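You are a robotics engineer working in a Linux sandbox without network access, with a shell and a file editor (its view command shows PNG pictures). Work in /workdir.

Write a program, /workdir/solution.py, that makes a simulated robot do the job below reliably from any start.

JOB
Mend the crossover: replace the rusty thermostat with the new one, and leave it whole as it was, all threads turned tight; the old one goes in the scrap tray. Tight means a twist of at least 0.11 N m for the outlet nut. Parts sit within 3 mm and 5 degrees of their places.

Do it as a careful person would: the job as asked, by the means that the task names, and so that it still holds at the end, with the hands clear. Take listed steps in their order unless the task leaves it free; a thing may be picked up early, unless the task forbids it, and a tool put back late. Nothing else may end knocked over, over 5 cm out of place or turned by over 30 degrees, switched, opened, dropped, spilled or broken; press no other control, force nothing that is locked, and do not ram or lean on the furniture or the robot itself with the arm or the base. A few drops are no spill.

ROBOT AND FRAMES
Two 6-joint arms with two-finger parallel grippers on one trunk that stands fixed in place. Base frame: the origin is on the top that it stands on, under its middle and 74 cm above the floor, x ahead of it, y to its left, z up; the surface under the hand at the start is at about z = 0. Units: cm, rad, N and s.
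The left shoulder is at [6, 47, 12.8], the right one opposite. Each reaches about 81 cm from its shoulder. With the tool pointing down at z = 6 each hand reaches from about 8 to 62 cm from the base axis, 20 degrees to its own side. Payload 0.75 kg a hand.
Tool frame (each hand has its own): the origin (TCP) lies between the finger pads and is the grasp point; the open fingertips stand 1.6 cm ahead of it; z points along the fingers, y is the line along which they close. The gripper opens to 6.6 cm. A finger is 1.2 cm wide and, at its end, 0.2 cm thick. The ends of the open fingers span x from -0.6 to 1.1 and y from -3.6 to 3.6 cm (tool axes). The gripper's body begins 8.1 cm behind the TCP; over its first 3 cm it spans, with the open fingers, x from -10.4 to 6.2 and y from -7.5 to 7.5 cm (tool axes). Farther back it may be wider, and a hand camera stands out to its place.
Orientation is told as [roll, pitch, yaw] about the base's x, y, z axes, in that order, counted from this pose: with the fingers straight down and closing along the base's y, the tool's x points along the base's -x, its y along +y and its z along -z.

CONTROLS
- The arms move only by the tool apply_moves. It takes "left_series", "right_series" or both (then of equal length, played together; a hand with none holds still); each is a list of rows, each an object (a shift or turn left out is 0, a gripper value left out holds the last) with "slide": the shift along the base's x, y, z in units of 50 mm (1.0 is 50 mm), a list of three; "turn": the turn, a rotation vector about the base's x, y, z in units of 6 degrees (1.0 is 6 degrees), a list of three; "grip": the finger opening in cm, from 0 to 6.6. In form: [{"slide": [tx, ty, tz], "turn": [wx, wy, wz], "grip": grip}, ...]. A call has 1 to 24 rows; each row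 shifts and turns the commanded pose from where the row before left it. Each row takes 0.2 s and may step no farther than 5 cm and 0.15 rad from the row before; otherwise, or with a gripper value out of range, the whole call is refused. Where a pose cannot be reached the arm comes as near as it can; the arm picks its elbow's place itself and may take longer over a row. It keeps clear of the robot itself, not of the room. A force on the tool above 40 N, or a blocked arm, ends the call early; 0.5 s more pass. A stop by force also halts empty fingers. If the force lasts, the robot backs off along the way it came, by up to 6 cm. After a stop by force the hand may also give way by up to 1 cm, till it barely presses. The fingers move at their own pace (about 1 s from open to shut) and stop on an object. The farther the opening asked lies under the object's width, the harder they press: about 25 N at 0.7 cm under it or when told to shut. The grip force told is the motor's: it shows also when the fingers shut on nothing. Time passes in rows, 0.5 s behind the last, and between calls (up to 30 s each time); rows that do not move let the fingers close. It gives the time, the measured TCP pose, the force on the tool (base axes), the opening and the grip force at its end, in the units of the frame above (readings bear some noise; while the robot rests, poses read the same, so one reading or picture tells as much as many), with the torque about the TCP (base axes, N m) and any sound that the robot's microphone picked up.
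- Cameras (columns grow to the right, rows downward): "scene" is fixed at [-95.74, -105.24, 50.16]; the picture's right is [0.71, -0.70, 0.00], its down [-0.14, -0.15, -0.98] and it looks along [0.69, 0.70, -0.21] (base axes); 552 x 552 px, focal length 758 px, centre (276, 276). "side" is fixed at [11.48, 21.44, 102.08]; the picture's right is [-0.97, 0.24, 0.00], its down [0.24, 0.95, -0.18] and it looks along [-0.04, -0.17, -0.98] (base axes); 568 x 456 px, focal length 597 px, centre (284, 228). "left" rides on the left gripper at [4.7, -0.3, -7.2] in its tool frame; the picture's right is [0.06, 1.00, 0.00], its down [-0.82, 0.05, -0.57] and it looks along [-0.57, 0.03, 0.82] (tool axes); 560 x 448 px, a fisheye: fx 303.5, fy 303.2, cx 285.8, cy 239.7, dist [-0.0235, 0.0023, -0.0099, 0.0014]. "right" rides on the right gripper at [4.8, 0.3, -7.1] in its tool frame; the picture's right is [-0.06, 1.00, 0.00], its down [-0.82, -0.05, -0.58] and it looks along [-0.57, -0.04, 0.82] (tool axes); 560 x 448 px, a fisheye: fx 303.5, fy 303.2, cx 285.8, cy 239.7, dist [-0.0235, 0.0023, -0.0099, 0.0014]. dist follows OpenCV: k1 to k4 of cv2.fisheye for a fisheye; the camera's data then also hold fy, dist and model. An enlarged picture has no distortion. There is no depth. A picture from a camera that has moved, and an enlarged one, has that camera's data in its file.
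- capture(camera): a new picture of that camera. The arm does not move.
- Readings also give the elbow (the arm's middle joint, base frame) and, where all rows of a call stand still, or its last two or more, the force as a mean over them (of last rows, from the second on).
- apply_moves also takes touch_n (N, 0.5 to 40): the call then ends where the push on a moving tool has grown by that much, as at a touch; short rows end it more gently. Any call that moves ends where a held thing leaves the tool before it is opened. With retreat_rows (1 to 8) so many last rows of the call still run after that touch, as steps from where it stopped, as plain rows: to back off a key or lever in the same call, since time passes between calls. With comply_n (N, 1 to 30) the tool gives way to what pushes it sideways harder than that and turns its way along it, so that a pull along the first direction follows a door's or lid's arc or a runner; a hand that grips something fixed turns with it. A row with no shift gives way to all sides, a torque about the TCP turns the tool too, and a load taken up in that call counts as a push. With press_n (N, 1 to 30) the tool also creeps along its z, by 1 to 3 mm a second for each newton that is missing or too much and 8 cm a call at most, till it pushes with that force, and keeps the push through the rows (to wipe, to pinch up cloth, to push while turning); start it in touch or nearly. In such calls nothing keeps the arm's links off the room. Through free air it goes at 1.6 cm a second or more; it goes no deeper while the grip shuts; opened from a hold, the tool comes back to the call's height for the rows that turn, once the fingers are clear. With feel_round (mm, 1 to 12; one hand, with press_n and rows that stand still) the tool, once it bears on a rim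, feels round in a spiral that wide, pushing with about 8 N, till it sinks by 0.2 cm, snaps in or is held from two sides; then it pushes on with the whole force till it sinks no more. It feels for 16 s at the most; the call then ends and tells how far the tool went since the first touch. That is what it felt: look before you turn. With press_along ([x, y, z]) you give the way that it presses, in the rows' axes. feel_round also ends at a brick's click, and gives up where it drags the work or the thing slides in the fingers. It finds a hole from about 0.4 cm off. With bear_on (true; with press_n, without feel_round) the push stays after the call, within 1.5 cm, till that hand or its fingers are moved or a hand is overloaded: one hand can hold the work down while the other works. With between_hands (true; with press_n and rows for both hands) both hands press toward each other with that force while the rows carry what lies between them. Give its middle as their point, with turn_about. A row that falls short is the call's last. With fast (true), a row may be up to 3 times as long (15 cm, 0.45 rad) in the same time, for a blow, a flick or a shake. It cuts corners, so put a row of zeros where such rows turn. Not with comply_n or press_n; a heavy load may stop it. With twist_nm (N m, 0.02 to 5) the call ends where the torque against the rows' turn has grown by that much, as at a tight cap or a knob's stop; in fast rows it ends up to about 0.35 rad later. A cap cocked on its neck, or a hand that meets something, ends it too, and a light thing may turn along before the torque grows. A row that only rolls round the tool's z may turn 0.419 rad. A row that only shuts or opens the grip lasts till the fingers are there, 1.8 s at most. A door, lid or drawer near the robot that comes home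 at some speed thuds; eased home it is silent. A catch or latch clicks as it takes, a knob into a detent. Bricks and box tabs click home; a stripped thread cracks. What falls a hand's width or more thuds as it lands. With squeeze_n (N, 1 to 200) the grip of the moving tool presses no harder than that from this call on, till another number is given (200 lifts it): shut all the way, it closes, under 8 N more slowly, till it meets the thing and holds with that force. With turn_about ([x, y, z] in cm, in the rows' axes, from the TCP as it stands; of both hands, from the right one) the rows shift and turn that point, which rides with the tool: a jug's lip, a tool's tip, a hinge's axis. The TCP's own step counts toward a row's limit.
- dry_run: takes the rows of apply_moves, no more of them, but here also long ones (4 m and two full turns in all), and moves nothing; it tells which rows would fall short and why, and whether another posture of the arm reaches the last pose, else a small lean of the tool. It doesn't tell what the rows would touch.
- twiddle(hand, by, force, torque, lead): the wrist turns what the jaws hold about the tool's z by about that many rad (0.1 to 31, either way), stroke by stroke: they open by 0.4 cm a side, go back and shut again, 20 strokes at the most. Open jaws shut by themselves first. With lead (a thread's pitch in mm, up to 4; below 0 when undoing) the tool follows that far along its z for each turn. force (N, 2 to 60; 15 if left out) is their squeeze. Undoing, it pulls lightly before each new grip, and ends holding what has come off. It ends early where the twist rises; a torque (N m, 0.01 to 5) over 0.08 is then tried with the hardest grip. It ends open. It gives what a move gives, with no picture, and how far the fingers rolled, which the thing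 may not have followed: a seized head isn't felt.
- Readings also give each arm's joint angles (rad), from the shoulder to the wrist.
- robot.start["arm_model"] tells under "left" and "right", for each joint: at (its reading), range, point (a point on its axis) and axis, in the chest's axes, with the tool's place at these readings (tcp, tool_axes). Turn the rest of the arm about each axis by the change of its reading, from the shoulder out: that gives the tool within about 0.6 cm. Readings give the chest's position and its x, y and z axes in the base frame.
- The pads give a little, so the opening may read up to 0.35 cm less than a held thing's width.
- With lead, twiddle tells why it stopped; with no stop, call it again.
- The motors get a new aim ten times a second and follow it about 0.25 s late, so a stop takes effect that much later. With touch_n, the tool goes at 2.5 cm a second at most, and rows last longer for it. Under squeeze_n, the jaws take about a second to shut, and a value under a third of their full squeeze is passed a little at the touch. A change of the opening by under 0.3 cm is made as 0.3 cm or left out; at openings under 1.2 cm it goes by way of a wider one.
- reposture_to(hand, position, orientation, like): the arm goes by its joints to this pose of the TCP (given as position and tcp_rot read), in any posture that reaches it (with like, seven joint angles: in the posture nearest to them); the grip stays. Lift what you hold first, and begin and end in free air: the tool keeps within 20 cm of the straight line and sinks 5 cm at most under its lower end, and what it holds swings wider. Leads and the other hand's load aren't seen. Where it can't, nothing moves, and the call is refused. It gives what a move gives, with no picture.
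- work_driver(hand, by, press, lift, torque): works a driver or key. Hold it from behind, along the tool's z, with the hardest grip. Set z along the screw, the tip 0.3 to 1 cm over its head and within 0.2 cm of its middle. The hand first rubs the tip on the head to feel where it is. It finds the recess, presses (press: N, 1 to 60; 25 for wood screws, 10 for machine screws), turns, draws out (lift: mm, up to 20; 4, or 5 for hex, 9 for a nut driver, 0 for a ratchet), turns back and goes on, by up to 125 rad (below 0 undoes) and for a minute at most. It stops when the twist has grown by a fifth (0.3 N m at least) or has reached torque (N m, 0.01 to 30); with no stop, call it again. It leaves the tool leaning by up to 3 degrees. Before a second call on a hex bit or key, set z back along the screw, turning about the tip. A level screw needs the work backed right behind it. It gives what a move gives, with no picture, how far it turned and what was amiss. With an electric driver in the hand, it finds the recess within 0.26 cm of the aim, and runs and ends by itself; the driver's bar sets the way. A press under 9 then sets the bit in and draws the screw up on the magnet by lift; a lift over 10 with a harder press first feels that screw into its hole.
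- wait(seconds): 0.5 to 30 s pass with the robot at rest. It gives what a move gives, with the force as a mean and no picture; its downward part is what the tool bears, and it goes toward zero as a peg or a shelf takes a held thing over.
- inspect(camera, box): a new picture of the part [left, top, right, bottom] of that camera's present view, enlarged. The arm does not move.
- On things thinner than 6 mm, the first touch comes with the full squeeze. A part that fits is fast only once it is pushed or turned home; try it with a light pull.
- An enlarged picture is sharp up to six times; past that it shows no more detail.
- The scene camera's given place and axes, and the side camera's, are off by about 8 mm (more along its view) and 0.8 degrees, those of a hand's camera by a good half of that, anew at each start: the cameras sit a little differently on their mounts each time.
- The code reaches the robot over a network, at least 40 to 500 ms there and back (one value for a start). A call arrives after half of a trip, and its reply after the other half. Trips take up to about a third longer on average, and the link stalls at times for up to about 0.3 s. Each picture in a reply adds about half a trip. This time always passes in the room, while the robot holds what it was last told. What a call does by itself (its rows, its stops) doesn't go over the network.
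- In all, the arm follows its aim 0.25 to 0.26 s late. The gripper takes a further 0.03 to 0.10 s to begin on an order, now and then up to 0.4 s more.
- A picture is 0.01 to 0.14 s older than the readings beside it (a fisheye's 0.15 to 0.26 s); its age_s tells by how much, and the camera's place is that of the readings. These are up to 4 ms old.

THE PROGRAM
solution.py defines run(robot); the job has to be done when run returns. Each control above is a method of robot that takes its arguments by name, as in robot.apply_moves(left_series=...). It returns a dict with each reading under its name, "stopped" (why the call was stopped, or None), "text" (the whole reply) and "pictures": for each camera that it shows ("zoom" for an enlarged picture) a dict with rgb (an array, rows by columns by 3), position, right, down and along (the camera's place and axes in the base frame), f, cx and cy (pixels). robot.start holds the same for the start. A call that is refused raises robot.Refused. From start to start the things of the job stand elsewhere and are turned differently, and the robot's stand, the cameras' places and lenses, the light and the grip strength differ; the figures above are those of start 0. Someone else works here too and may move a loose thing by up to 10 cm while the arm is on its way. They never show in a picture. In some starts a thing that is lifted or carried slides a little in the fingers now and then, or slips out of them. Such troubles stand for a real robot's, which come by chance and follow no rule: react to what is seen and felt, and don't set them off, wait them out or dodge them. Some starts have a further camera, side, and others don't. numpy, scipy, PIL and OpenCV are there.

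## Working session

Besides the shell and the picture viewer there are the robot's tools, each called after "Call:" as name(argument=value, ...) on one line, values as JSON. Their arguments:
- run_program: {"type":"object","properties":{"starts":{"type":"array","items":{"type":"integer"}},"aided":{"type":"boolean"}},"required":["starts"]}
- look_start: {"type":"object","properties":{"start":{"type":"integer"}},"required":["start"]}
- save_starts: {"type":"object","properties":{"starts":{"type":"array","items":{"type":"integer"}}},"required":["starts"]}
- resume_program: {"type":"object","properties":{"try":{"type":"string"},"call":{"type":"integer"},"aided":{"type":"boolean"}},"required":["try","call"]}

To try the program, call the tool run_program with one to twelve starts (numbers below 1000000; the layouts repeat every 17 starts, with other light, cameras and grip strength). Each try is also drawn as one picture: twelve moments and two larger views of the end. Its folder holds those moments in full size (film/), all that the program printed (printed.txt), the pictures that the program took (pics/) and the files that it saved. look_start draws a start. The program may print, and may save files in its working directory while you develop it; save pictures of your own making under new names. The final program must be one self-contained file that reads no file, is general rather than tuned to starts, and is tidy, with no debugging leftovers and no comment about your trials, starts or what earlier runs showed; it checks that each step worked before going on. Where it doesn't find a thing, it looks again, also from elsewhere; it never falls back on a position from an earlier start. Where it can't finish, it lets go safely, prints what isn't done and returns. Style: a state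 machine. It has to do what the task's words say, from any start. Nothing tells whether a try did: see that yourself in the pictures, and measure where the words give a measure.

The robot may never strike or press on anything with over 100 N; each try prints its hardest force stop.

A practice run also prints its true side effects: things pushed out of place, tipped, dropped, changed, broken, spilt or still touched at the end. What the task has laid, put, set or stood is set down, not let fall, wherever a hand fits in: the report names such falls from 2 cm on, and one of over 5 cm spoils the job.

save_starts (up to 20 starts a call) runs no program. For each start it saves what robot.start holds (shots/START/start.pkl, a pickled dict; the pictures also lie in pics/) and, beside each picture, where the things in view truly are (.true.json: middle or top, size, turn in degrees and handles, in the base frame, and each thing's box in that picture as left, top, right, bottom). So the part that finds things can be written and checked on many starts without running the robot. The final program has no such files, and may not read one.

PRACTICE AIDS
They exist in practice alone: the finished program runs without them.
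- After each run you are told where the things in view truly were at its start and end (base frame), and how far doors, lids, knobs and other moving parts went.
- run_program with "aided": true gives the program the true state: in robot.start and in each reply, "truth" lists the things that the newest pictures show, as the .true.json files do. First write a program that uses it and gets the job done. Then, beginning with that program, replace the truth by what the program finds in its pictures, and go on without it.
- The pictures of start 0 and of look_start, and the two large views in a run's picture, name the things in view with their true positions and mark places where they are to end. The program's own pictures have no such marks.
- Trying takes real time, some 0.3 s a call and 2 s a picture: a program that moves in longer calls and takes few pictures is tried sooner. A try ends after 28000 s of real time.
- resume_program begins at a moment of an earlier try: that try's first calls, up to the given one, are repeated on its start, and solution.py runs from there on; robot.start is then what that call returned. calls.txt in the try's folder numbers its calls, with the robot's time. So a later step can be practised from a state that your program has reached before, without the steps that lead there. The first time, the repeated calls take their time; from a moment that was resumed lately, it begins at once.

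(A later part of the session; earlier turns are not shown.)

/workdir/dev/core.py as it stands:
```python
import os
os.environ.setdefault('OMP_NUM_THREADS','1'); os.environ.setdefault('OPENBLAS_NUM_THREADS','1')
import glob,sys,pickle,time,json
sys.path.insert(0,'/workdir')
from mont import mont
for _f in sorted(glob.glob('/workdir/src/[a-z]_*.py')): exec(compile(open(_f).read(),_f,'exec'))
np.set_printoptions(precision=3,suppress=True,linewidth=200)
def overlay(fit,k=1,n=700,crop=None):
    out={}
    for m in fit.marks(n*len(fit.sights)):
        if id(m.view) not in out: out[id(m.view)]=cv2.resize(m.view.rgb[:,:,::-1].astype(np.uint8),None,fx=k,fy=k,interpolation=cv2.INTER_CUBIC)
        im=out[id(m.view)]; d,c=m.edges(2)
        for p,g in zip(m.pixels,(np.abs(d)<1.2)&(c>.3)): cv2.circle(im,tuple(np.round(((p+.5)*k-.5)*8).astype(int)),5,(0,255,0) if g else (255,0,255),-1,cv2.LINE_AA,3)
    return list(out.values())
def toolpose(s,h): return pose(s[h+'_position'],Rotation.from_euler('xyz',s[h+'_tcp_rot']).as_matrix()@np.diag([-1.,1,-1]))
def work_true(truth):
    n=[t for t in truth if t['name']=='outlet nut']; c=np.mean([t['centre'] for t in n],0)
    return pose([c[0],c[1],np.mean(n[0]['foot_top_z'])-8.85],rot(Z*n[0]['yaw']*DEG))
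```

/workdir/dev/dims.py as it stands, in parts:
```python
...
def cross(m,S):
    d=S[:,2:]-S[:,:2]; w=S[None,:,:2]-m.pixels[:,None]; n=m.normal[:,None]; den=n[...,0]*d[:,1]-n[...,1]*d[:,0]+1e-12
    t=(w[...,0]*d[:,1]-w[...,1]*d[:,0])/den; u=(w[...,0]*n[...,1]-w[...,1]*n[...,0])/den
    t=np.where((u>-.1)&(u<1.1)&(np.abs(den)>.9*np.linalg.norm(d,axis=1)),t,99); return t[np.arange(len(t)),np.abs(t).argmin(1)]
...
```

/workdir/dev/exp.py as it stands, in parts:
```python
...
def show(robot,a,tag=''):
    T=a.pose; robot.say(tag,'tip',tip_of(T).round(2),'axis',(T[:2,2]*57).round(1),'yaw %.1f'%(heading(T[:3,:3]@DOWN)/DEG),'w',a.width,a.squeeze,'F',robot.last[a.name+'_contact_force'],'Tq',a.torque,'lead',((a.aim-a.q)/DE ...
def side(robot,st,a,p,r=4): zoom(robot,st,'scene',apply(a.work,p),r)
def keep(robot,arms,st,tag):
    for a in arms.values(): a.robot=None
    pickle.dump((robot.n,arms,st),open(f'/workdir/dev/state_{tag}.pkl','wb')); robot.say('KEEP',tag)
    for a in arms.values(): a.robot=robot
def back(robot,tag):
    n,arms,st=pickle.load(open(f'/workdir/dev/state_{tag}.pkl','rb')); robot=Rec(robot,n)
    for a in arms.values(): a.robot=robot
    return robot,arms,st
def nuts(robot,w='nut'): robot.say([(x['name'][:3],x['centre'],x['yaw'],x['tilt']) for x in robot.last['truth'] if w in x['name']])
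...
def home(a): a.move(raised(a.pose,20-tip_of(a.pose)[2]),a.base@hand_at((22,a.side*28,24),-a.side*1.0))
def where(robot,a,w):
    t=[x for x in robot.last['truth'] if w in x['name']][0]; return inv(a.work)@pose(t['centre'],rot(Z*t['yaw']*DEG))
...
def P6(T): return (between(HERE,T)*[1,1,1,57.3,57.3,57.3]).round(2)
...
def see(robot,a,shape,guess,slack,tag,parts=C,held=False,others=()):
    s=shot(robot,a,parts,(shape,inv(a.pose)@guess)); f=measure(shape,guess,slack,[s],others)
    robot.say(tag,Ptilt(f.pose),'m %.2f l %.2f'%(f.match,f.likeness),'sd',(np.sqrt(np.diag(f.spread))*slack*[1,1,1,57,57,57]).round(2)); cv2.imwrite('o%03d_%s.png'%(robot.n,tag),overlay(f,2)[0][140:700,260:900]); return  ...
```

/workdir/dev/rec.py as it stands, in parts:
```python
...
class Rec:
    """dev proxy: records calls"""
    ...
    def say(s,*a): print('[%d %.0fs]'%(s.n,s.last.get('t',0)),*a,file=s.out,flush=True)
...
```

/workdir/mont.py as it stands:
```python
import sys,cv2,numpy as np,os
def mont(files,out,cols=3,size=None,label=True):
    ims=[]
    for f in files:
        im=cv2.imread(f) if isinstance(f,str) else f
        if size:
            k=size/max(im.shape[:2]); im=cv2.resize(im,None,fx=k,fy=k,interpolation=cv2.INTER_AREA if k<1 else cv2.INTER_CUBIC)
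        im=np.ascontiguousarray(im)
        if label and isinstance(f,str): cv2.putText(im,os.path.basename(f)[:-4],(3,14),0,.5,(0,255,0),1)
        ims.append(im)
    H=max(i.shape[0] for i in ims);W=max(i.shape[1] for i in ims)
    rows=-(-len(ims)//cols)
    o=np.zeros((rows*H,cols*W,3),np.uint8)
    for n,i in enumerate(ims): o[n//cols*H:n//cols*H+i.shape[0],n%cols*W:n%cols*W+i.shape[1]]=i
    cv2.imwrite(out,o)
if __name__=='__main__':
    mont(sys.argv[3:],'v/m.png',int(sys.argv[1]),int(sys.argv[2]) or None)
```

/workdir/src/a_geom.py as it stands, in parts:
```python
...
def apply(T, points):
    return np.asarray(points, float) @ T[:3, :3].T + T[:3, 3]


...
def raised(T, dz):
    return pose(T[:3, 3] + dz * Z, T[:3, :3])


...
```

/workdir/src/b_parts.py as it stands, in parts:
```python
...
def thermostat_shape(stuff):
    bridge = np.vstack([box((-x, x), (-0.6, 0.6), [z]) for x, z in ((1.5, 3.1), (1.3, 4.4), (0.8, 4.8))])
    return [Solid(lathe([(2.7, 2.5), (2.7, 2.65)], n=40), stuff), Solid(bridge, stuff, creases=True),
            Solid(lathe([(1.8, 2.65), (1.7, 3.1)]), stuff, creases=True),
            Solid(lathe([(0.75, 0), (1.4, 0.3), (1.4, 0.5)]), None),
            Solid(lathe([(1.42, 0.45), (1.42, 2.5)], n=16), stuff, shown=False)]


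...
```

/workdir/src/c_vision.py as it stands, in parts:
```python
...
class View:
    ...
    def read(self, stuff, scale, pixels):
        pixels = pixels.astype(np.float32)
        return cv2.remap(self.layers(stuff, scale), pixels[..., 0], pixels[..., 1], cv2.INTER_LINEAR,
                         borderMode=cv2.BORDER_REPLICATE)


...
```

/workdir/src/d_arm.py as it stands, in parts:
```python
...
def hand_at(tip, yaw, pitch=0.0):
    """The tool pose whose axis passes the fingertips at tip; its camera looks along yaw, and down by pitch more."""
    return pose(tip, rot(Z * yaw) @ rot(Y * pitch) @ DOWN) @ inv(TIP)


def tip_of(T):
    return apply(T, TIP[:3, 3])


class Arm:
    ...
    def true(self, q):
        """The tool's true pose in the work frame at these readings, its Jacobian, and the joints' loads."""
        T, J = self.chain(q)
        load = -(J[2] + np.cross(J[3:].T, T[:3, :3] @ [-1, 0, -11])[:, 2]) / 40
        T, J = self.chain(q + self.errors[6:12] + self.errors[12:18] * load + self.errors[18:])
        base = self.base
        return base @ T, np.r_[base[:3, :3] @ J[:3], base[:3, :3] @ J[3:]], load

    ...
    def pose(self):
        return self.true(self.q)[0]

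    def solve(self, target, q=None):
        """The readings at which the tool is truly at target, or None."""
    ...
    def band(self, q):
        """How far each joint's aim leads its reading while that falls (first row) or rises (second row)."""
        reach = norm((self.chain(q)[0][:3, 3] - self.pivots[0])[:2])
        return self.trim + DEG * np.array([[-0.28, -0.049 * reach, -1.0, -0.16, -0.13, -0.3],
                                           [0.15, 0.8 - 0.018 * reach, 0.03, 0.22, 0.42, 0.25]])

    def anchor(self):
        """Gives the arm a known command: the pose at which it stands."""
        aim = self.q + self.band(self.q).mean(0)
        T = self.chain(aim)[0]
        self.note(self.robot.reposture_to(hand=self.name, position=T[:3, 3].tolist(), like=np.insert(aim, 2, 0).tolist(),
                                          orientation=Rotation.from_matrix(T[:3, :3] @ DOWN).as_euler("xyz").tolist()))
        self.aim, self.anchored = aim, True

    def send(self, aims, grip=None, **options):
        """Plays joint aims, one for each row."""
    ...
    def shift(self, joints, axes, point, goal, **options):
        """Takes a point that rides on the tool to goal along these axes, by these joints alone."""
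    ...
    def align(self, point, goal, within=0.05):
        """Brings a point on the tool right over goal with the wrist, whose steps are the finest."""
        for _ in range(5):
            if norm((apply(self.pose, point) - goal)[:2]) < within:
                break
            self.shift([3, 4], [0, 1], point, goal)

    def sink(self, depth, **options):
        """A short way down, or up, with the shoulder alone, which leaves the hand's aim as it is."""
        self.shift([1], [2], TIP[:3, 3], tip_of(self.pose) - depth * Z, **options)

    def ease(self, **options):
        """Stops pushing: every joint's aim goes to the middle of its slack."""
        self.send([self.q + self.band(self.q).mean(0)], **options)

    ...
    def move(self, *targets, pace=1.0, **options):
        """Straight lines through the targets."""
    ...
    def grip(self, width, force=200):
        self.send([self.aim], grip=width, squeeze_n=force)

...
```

View /workdir/v/m.png

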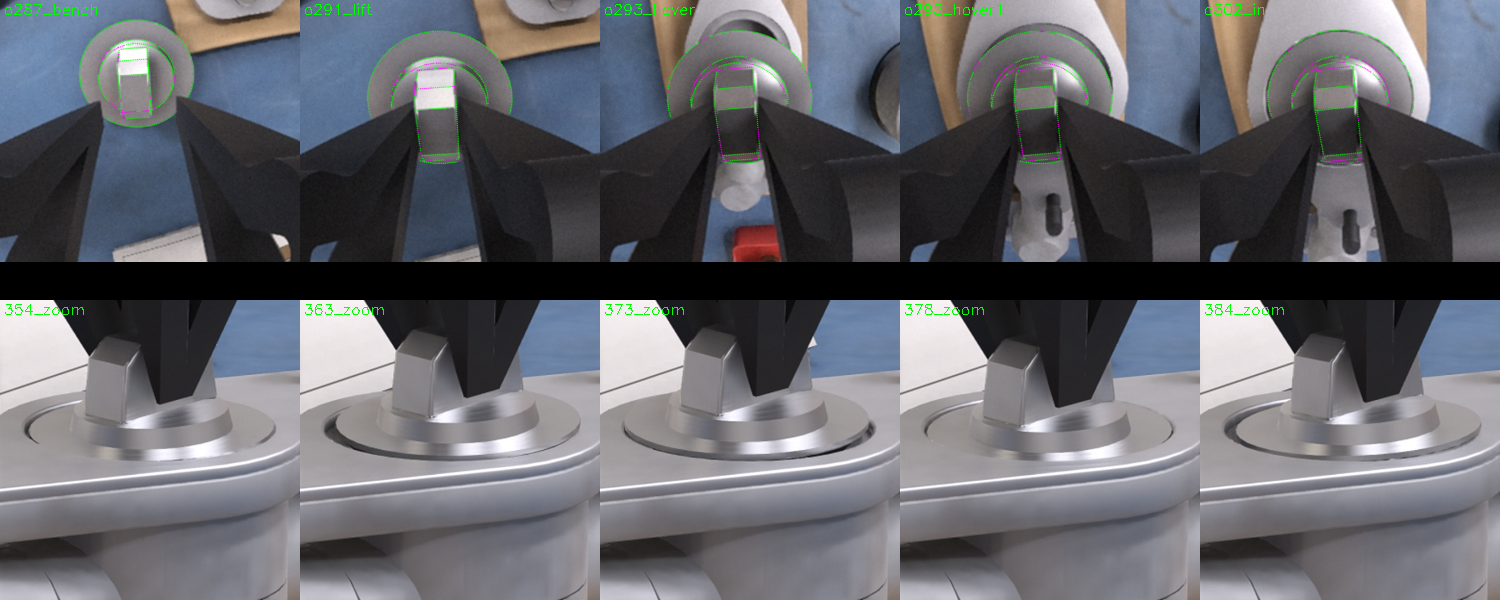

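```bash
cd /workdir && python3 - <<'E'
s=open('src/d_arm.py').read()
s=s.replace('''    def ease(self''','''    def wiggle(self, radius, depth):
        """Circles with the wrist, widening and narrowing again, while the shoulder bears down as for so much depth."""
        T, J, _ = self.true(self.q)
        lever = J[:3] + np.cross(J[3:].T, T[:3, 2] * TIP_Z).T
        middle = self.aim.copy()
        middle[1] = self.q[1] + self.band(self.q)[1, 1] - depth / lever[2, 1]
        aims = np.tile(middle, (24, 1))
        k = np.arange(24)
        loop = radius * np.interp(k, [0, 4, 15, 22], [0.3, 1, 1, 0]) * [np.cos(k * 0.8), np.sin(k * 0.8)]
        aims[:, 3:5] += np.linalg.solve(lever[:2, 3:5], loop).T
        self.send(list(aims))

    def ease(self''')
open('src/d_arm.py','w').write(s)
E
cat > solution.py <<'E'
import sys; sys.path.insert(0,'/workdir/dev')
from exp import *
def run(robot):
    robot,arms,st=back(robot,'newhover'); a=arms['left']; b=arms['right']; NEW=thermostat_shape('metal'); sl=np.array([.3,.3,.2,.03,.03,.08])
    def trials(b,shape,H,c,z,offs,name,up,r=.4,parts=C):
      for i,off in enumerate(offs):
        if i: b.move(raised(b.pose,up),pace=.3)
        b.align(c,np.array(off+(0,)),.09); p=apply(b.pose,c).round(2)
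        b.sink(apply(b.pose,c)[2]-z+.15); p2=apply(b.pose,c).round(2)
        b.wiggle(r,.35); robot.say(off,'aligned',p,'sunk',p2,'wiggled',apply(b.pose,c).round(2),robot.last[b.name+'_contact_force']); see(robot,b,shape,b.pose@H,sl*.4,'in',parts); side(robot,st,b,(0,0,7.5),3.3); nuts(robot,name)
    H=b.H; c=apply(H,(0,0,2.5))
    trials(b,NEW,H,c,6.7,((.2,0),(0,.2),(-.3,0),(0,-.3)),'new',1)
    b.ease(); b.grip(2.6); b.move(raised(b.pose,3),pace=.5); see(robot,b,NEW,pose((0,0,4.2)),sl*.4,'left'); nuts(robot,'new'); home(b)
    R=where(robot,a,'seal'); R=pose((R[0,3],R[1,3],0)); G=hand_at((.35,2.4,.45),0); sr=sl*[1,1,1,1,1,.01]
    a.move(raised(R@G,12),raised(R@G,3),grip=1.6); R=see(robot,a,RING,R,sl*[1,1,1,.1,.1,.01],'bench')
    a.move(raised(R@G,1.5),R@G,pace=.3); a.grip(0); H=inv(a.pose)@R; show(robot,a)
    a.move(raised(a.pose,2),pace=.4); H=inv(a.pose)@see(robot,a,RING,a.pose@H,sr,'lift'); robot.say(P6(inv(G@H)))
    S=pose((0,0,6.85)); P=C+[(NEW,pose((0,0,4.2)))]
    a.move(raised(a.pose,9),raised(S@inv(H),4)); H=inv(a.pose)@see(robot,a,RING,a.pose@H,sr,'hover',P); robot.say(P6(inv(G@H)))
    a.move(raised(S@inv(H),1),pace=.5); H=inv(a.pose)@see(robot,a,RING,a.pose@H,sr,'hover1',P); robot.say(P6(inv(G@H)))
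    trials(a,RING,H,H[:3,3],6.85,((.2,0),(0,.2),(-.25,0),(0,-.25)),'seal',1,parts=P)
    a.ease(); a.grip(1.4); a.move(raised(a.pose,3),pace=.5); see(robot,a,RING,S,sr*.4,'left',P); nuts(robot,'seal'); home(a)
    O=pose((18,-12.45,0)); G=hand_at((0,.35,1.9),90*DEG); P+=[(RING,S)]
    b.move(raised(O@G,12),raised(O@G,4),grip=6.6); O=see(robot,b,OUTLET,O,sl*[1,1,1,.1,.1,1],'bench',P)
    b.move(raised(O@G,2.5),O@G,pace=.3); b.grip(0); H=inv(b.pose)@O; show(robot,b)
    b.move(raised(b.pose,2),pace=.4); H=inv(b.pose)@see(robot,b,OUTLET,b.pose@H,sl,'lift',P); robot.say(P6(inv(G@H)))
    S=pose((0,0,7))
    b.move(raised(b.pose,10),raised(S@inv(H),5)); H=inv(b.pose)@see(robot,b,OUTLET,b.pose@H,sl,'hover',P); robot.say(P6(inv(G@H)))
    b.move(raised(S@inv(H),2.8),pace=.5); H=inv(b.pose)@see(robot,b,OUTLET,b.pose@H,sl,'hover1',P); robot.say(P6(inv(G@H)))
    b.H=H; keep(robot,arms,st,'outhover')
    trials(b,OUTLET,H,H[:3,3],8.9,((0,.25),(0,0)),'water',1.4,parts=P)
    b.move(raised(S@inv(H),-.2),pace=.2); show(robot,b); see(robot,b,OUTLET,b.pose@H,sl*.4,'down',P); nuts(robot,'water'); side(robot,st,b,(0,0,7.5),7)
    b.ease(); b.grip(6.6); b.move(raised(b.pose,4),pace=.5); see(robot,b,OUTLET,S,sl*.4,'left'); nuts(robot,'water')
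    keep(robot,arms,st,'closed')
E
```

```text
(no output)
```

Call:
resume_program(try="020_start15", call=295, aided=true)

```text
start 15: the program crashed; ended at 662 s after 81 calls; force stops 0; side effects: none; picture: runs/021_start15/film.png
truly, at the start (base frame, cm): new thermostat middle [25.2, -21.7, 2.0], turned -10.0 degrees; water outlet middle [17.6, -3.8, 10.9], turned -86.0 degrees; outlet nut middle [16.6, 1.8, 8.4], turned -86.0 degrees; outlet nut middle [17.4, -9.4, 8.4], turned -86.0 degrees; scrap top [11.4, 24.9, 0.0], turned -86.0 degrees; thermostat leaflet middle [45.2, -5.2, 12.8], turned -78.0 degrees; thermostat holder middle [14.4, -31.1, 1.2], turned -86.0 degrees; scrap tray middle [11.4, 24.9, 1.3], turned -86.0 degrees
truly, at the end (base frame, cm): new thermostat middle [16.9, -3.8, 6.2], turned 86.0 degrees; outlet seal middle [16.9, -3.9, 7.0], turned -105.0 degrees; water outlet middle [6.4, -22.7, 3.9], turned -86.0 degrees; outlet nut middle [26.4, 10.8, 0.1], turned 175.0 degrees; outlet nut middle [28.0, -10.2, 0.1], turned 14.0 degrees; rusty thermostat middle [13.6, 24.7, 2.4], turned -86.0 degrees; scrap top [11.4, 24.9, 0.0], turned -86.0 degrees; thermostat leaflet middle [45.2, -5.2, 12.8], turned -78.0 degrees; thermostat holder middle [14.4, -31.1, 1.2], turned -86.0 degrees; scrap tray middle [11.4, 24.9, 1.3], turned -86.0 degrees
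Traceback (most recent call last):
  File "solution.py", line 22, in run
    a.ease(); a.grip(1.4); a.move(raised(a.pose,3),pace=.5); see(robot,a,RING,S,sr*.4,'left',P); nuts(robot,'seal'); home(a)
                                                                                                                     ~~~~^^^
  File "/workdir/dev/exp.py", line 45, in home
    def home(a): a.move(raised(a.pose,20-tip_of(a.pose)[2]),a.base@hand_at((22,a.side*28,24),-a.side*1.0))
                 ~~~~~~^^^^^^^^^^^^^^^^^^^^^^^^^^^^^^^^^^^^^^^^^^^^^^^^^^^^^^^^^^^^^^^^^^^^^^^^^^^^^^^^^^^
  File "/workdir/src/d_arm.py", line 215, in move
    raise Trouble("a pose is out of the %s arm's reach" % self.name)
core.Trouble: a pose is out of the left arm's reach
```

```bash
cd /workdir && cat runs/021_start*/dev.txt | sed 's/Tq \[[^]]*\]//; s/sd \[.*//' | cut -c1-170; python3 mont.py 6 250 $(ls runs/021_start15/o*.png | grep -v _in | head -12) $(ls runs/021_start15/pics/*zoom.png | tail -11)
```

```text
[299 516s] (0.2, 0) aligned [ 0.17 -0.02  7.71] sunk [ 0.23 -0.17  7.03] wiggled [ 0.16 -0.24  6.92] [-0.2, 1.8, 8.9]
[300 516s] in [ 0.42 -0.32  4.41] yaw -179.2 tilt [-3.2  1.5] m 0.70 l 0.52 
[301 516s] [('new', [16.7, -4.1, 6.4], 92.0, 5)]
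[305 529s] (0, 0.2) aligned [-0.05  0.15  7.61] sunk [ 0.03 -0.02  6.88] wiggled [-0.01 -0.05  6.62] [-2.4, -0.5, 6.0]
[306 529s] in [0.08 0.05 4.21] yaw 178.4 tilt [-0.9  0.2] m 0.71 l 0.54 
[307 529s] [('new', [17.0, -3.8, 6.2], 93.0, 0)]
[311 541s] (-0.3, 0) aligned [-0.29  0.04  7.37] sunk [-0.24 -0.02  6.97] wiggled [0.01 0.01 6.58] [-1.1, -5.1, 10.2]
[312 541s] in [0.03 0.09 4.19] yaw -180.0 tilt [-0.8 -0.7] m 0.69 l 0.59 
[313 541s] [('new', [17.0, -3.8, 6.2], 93.0, 0)]
[318 555s] (0, -0.3) aligned [-0.02 -0.33  7.33] sunk [ 0.15 -0.34  6.75] wiggled [ 0.12 -0.06  6.62] [0.5, -2.9, 11.6]
[319 555s] in [ 0.26 -0.18  4.24] yaw -178.1 tilt [-3.7  1.7] m 0.57 l 0.49 
[320 555s] [('new', [16.9, -3.8, 6.2], 92.0, 1)]
[324 560s] left [-0.08 -0.08  4.16] yaw -1.4 tilt [0.4 1.1] m 0.82 l 0.57 
[324 560s] [('new', [17.0, -3.8, 6.2], 92.0, 0)]
[328 573s] bench [-20.33 -14.45  -0.07] yaw -0.0 tilt [-0.1  0. ] m 0.90 l 1.34 
[330 577s]  tip [-20.1  -12.15   0.2 ] axis [-0.3  0.2] yaw 0.4 w 0.48 33.2 F [0.1, -0.1, 0.3]  lead [-0.4 -1.  -0.5  0.2  0.1 -1. ]
[332 579s] lift [-20.54 -14.64   1.64] yaw 0.1 tilt [-0.2 -0.2] m 0.90 l 1.43 
[332 579s] [ 0.01 -0.04 -0.18  0.28  0.73  0.44]
[335 587s] hover [-0.2  -0.18 10.86] yaw 0.0 tilt [-0.7 -0.8] m 0.90 l 1.40 
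[335 587s] [ 0.02  0.01 -0.21 -0.57  1.44  0.43]
[337 589s] hover1 [-0.05 -0.01  7.69] yaw 0.3 tilt [0.4 0.4] m 0.93 l 1.40 
[337 589s] [-0.07 -0.08 -0.21 -0.2   1.06  0.43]
[344 606s] (0.2, 0) aligned [0.3  0.04 7.77] sunk [0.27 0.02 7.09] wiggled [ 0.22 -0.05  6.88] [-3.6, 12.7, 0.6]
[345 606s] in [ 0.12 -0.11  6.89] yaw 0.5 tilt [-0.7  1. ] m 0.89 l 1.20 
[346 606s] [('out', [16.9, -4.0, 7.0], -106.0, 2)]
[350 618s] (0, 0.2) aligned [-0.04  0.23  7.34] sunk [-0.1   0.08  6.98] wiggled [-0.03  0.03  6.96] [0.3, -2.8, 10.3]
[351 618s] in [-0.09 -0.03  6.88] yaw -0.8 tilt [ 0.5 -0.4] m 0.76 l 1.29 
[352 618s] [('out', [16.9, -3.8, 6.9], -106.0, 0)]
[360 637s] (-0.25, 0) aligned [-0.1  -0.02  7.79] sunk [-0.16  0.03  6.94] wiggled [-0.07  0.    6.95] [-2.0, 6.7, 0.4]
[361 637s] in [-0.15 -0.03  6.91] yaw -0.6 tilt [ 0.8 -0.2] m 0.96 l 1.39 
[362 637s] [('out', [16.9, -3.7, 7.0], -106.0, 1)]
[370 656s] (0, -0.25) aligned [ 0.08 -0.19  7.55] sunk [ 0.15 -0.18  7.04] wiggled [ 0.05 -0.2   6.98] [-3.9, 13.1, 0.0]
[371 656s] in [ 0.05 -0.27  6.97] yaw 0.4 tilt [0.4 0.4] m 0.89 l 1.29 
[372 656s] [('out', [16.7, -3.9, 7.0], -106.0, 1)]
[376 661s] left [-0.01 -0.11  6.9 ] yaw 0.0 tilt [-0.7  0.1] m 0.81 l 1.35 
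[376 661s] [('out', [16.9, -3.9, 7.0], -105.0, 1)]
```

View /workdir/v/m.png

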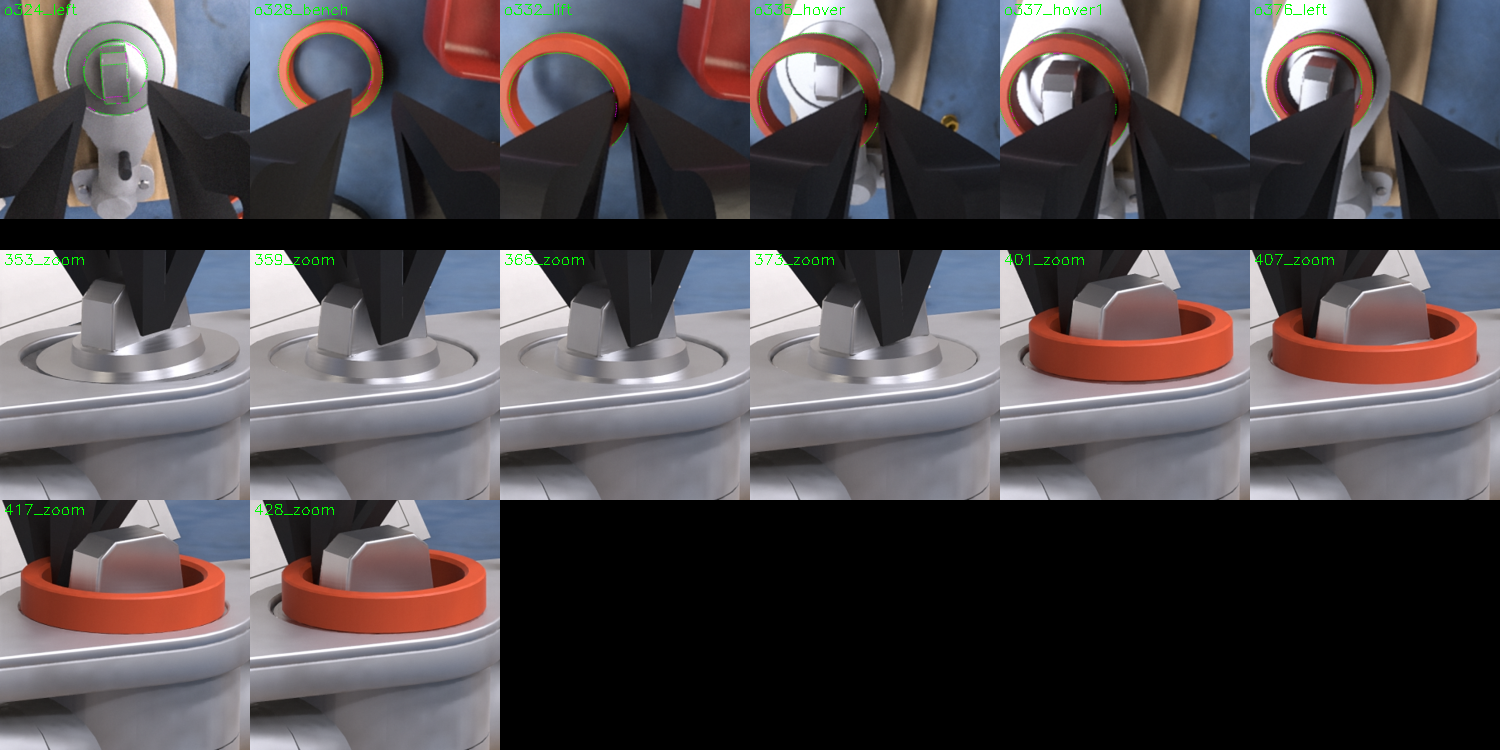

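```bash
cd /workdir && cp solution.py dev/exp_insert.py && cat > solution.py <<'E'
import sys; sys.path.insert(0,'/workdir/dev')
from exp import *
def run(robot):
    robot=Rec(robot); a=Arm(robot,'left'); a.anchor(); a.move(hand_at((20,20,22),0),hand_at((18,2,20),-1.5)); rs=np.random.default_rng(0); c=TIP[:3,3]; g0=tip_of(a.pose); E={}
    def turn(goal):
        T,J,_=a.true(a.q); L=J[:3]+np.cross(J[3:].T,T[:3,:3]@c).T; t=np.zeros(6); t[3:5]=np.linalg.solve(L[:2,3:5],(goal-tip_of(T))[:2]); return t
    for i in range(14):
        for m in ('shift','step','ring','ring2'):
            goal=g0+rs.normal(size=3)*.12; t=turn(goal); lo,hi=a.band(a.q); mid=a.aim.copy(); mid[3:5]=(a.q+t+(lo+hi)/2)[3:5]; s=np.sign(t)*DEG; qt=a.q+t
            if m=='shift': a.shift([3,4],[0,1],c,goal)
            if m=='step': a.send([mid-s*1.0]*2+[mid+s*.2]*3+[mid])
            if m=='ring': a.send([mid+s*k for k in (-1,-1,.8,.8,-.6,-.6,.45,.45,-.35,-.35,.28,.28,-.2,-.2,.15,0)])
            if m=='ring2': a.send([mid+s*k*(-1)**j for j,k in enumerate(np.linspace(1,0,14))])
            E.setdefault(m,[]).append(np.r_[(tip_of(a.pose)-goal)[:2],(a.q-qt)[[0,3,4]]/DEG,((a.q-qt)*np.sign(t))[3:5]/DEG])
        if i%2: a.ease()
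        p=tip_of(a.pose); q=a.q; a.sink(.5); E.setdefault('sink%d'%(i%2),[]).append(np.r_[tip_of(a.pose)-p,(a.q-q)/DEG])
        p=tip_of(a.pose); q=a.q; a.sink(-.5); E.setdefault('rise',[]).append(np.r_[tip_of(a.pose)-p,(a.q-q)/DEG])
    for m,e in E.items(): robot.say(m,'mean',np.mean(e,0).round(2),'sd',np.std(e,0).round(3))
E
```

```text
(no output)
```

Call:
run_program(starts=[15,2,8], aided=true)

```text
start 15: the program ran to its end; ended at 221 s after 94 calls; force stops 0; side effects: none; picture: runs/022_start15/film.png
truly, at the start (base frame, cm): new thermostat middle [25.2, -21.7, 2.0], turned -10.0 degrees; water outlet middle [17.6, -3.8, 10.9], turned -86.0 degrees; outlet nut middle [16.6, 1.8, 8.4], turned -86.0 degrees; outlet nut middle [17.4, -9.4, 8.4], turned -86.0 degrees; scrap top [11.4, 24.9, 0.0], turned -86.0 degrees; thermostat leaflet middle [45.2, -5.2, 12.8], turned -78.0 degrees; thermostat holder middle [14.4, -31.1, 1.2], turned -86.0 degrees; scrap tray middle [11.4, 24.9, 1.3], turned -86.0 degrees
truly, at the end (base frame, cm): new thermostat middle [25.2, -21.7, 2.0], turned -10.0 degrees; water outlet middle [17.6, -3.8, 10.9], turned -86.0 degrees; outlet nut middle [16.6, 1.8, 8.4], turned -86.0 degrees; outlet nut middle [17.4, -9.4, 8.4], turned -86.0 degrees; scrap top [11.4, 24.9, 0.0], turned -86.0 degrees; thermostat leaflet middle [45.2, -5.2, 12.8], turned -78.0 degrees; thermostat holder middle [14.4, -31.1, 1.2], turned -86.0 degrees; scrap tray middle [11.4, 24.9, 1.3], turned -86.0 degrees

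start 2: the program ran to its end; ended at 241 s after 94 calls; force stops 0; side effects: none; picture: runs/022_start2/film.png
truly, at the start (base frame, cm): new thermostat middle [18.8, -18.9, 2.4], turned 95.0 degrees; water outlet middle [20.2, -0.5, 11.3], turned -88.0 degrees; outlet nut middle [19.4, 5.0, 8.8], turned -88.0 degrees; outlet nut middle [19.9, -6.2, 8.8], turned -88.0 degrees; scrap top [15.1, 28.3, 0.4], turned -88.0 degrees; thermostat leaflet middle [47.6, -6.6, 13.2], turned -75.0 degrees; thermostat holder middle [16.2, -27.7, 1.6], turned -88.0 degrees; scrap tray middle [15.1, 28.3, 1.7], turned -88.0 degrees
truly, at the end (base frame, cm): new thermostat middle [18.8, -18.9, 2.4], turned 95.0 degrees; water outlet middle [20.2, -0.5, 11.3], turned -88.0 degrees; outlet nut middle [19.4, 5.0, 8.8], turned -88.0 degrees; outlet nut middle [19.9, -6.2, 8.8], turned -88.0 degrees; scrap top [15.1, 28.3, 0.4], turned -88.0 degrees; thermostat leaflet middle [47.6, -6.6, 13.2], turned -75.0 degrees; thermostat holder middle [16.2, -27.7, 1.6], turned -88.0 degrees; scrap tray middle [15.1, 28.3, 1.7], turned -88.0 degrees

start 8: the program ran to its end; ended at 233 s after 94 calls; force stops 0; side effects: none; picture: runs/022_start8/film.png
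truly, at the start (base frame, cm): new thermostat middle [17.3, -20.3, 1.8], turned 155.0 degrees; water outlet middle [16.9, -1.4, 10.8], turned -79.0 degrees; outlet nut middle [15.2, 4.0, 8.3], turned -79.0 degrees; outlet nut middle [17.4, -7.0, 8.3], turned -79.0 degrees; scrap top [7.1, 26.2, -0.2], turned -79.0 degrees; thermostat leaflet middle [44.0, 15.4, 12.7], turned -83.0 degrees; thermostat holder middle [17.3, -28.8, 1.0], turned -79.0 degrees; scrap tray middle [7.1, 26.2, 1.1], turned -79.0 degrees
truly, at the end (base frame, cm): new thermostat middle [17.3, -20.3, 1.8], turned 155.0 degrees; water outlet middle [16.9, -1.4, 10.8], turned -79.0 degrees; outlet nut middle [15.2, 4.0, 8.3], turned -79.0 degrees; outlet nut middle [17.4, -7.0, 8.3], turned -79.0 degrees; scrap top [7.1, 26.2, -0.2], turned -79.0 degrees; thermostat leaflet middle [44.0, 15.4, 12.7], turned -83.0 degrees; scrap tray middle [7.1, 26.2, 1.1], turned -79.0 degrees; thermostat holder middle [17.3, -28.8, 1.0], turned -79.0 degrees
```

```bash
cd /workdir && cat runs/022_start*/dev.txt | cut -c1-200
```

```text
[94 220s] shift mean [ 0.04 -0.04 -0.01 -0.06 -0.14 -0.02  0.03] sd [0.025 0.059 0.03  0.084 0.154 0.1   0.205]
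[94 220s] step mean [ 0.03 -0.07 -0.01 -0.   -0.2  -0.   -0.02] sd [0.058 0.064 0.03  0.111 0.204 0.111 0.285]
[94 220s] ring mean [-0.   -0.04 -0.01  0.05 -0.14 -0.03 -0.09] sd [0.044 0.069 0.052 0.104 0.187 0.113 0.212]
[94 220s] ring2 mean [ 0.   -0.05 -0.    0.04 -0.15 -0.01 -0.05] sd [0.024 0.07  0.015 0.088 0.154 0.096 0.213]
[94 220s] sink0 mean [ 0.03 -0.06 -0.41  0.    0.52 -0.02 -0.04  0.02  0.  ] sd [0.034 0.06  0.118 0.    0.168 0.113 0.109 0.202 0.   ]
[94 220s] rise mean [-0.02  0.09  0.58 -0.   -0.72  0.02  0.   -0.02  0.  ] sd [0.021 0.069 0.1   0.015 0.149 0.088 0.043 0.167 0.   ]
[94 220s] sink1 mean [ 0.01  0.05 -0.43 -0.03  0.39  0.2   0.02  0.07  0.  ] sd [0.024 0.05  0.082 0.052 0.078 0.067 0.04  0.16  0.   ]
[94 241s] shift mean [ 0.03  0.04 -0.   -0.09  0.09  0.01 -0.01] sd [0.069 0.05  0.046 0.139 0.175 0.165 0.194]
[94 241s] step mean [ 0.    0.05  0.01 -0.06  0.14 -0.04 -0.06] sd [0.041 0.05  0.03  0.106 0.136 0.114 0.188]
[94 241s] ring mean [ 0.01  0.09 -0.01 -0.07  0.18 -0.02  0.05] sd [0.067 0.05  0.062 0.086 0.111 0.106 0.203]
[94 241s] ring2 mean [ 0.02  0.06 -0.02 -0.05  0.08 -0.05 -0.09] sd [0.05  0.04  0.041 0.089 0.157 0.087 0.154]
[94 241s] sink0 mean [-0.01 -0.01 -0.34  0.    0.46 -0.06  0.04  0.18  0.  ] sd [0.031 0.042 0.111 0.    0.156 0.153 0.073 0.226 0.   ]
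[94 241s] rise mean [-0.02  0.08  0.62  0.01 -0.76  0.   -0.03 -0.06  0.  ] sd [0.017 0.098 0.102 0.03  0.121 0.075 0.047 0.194 0.   ]
[94 241s] sink1 mean [ 0.02 -0.03 -0.39  0.    0.47  0.02 -0.03  0.07  0.  ] sd [0.023 0.094 0.108 0.    0.138 0.073 0.052 0.25  0.   ]
[94 233s] shift mean [-0.03  0.05 -0.01  0.05  0.13  0.01  0.01] sd [0.049 0.072 0.03  0.134 0.181 0.143 0.22 ]
[94 233s] step mean [-0.02  0.07 -0.02  0.05  0.24  0.08 -0.22] sd [0.049 0.096 0.041 0.136 0.223 0.118 0.244]
[94 233s] ring mean [-0.04  0.04  0.    0.07  0.16 -0.06 -0.04] sd [0.03  0.074 0.    0.09  0.188 0.099 0.243]
[94 233s] ring2 mean [-0.03  0.05  0.    0.04  0.15  0.01 -0.04] sd [0.036 0.05  0.    0.101 0.174 0.109 0.229]
[94 233s] sink0 mean [ 0.01 -0.09 -0.49 -0.01  0.58  0.03  0.05 -0.11  0.  ] sd [0.051 0.068 0.099 0.02  0.104 0.06  0.099 0.184 0.   ]
[94 233s] rise mean [-0.    0.02  0.25 -0.02 -0.32  0.    0.03 -0.05  0.  ] sd [0.056 0.04  0.115 0.051 0.14  0.034 0.089 0.097 0.   ]
[94 233s] sink1 mean [ 0.03 -0.01 -0.49 -0.05  0.64 -0.05  0.04  0.16 -0.05] sd [0.06  0.066 0.13  0.078 0.174 0.078 0.066 0.169 0.057]
```

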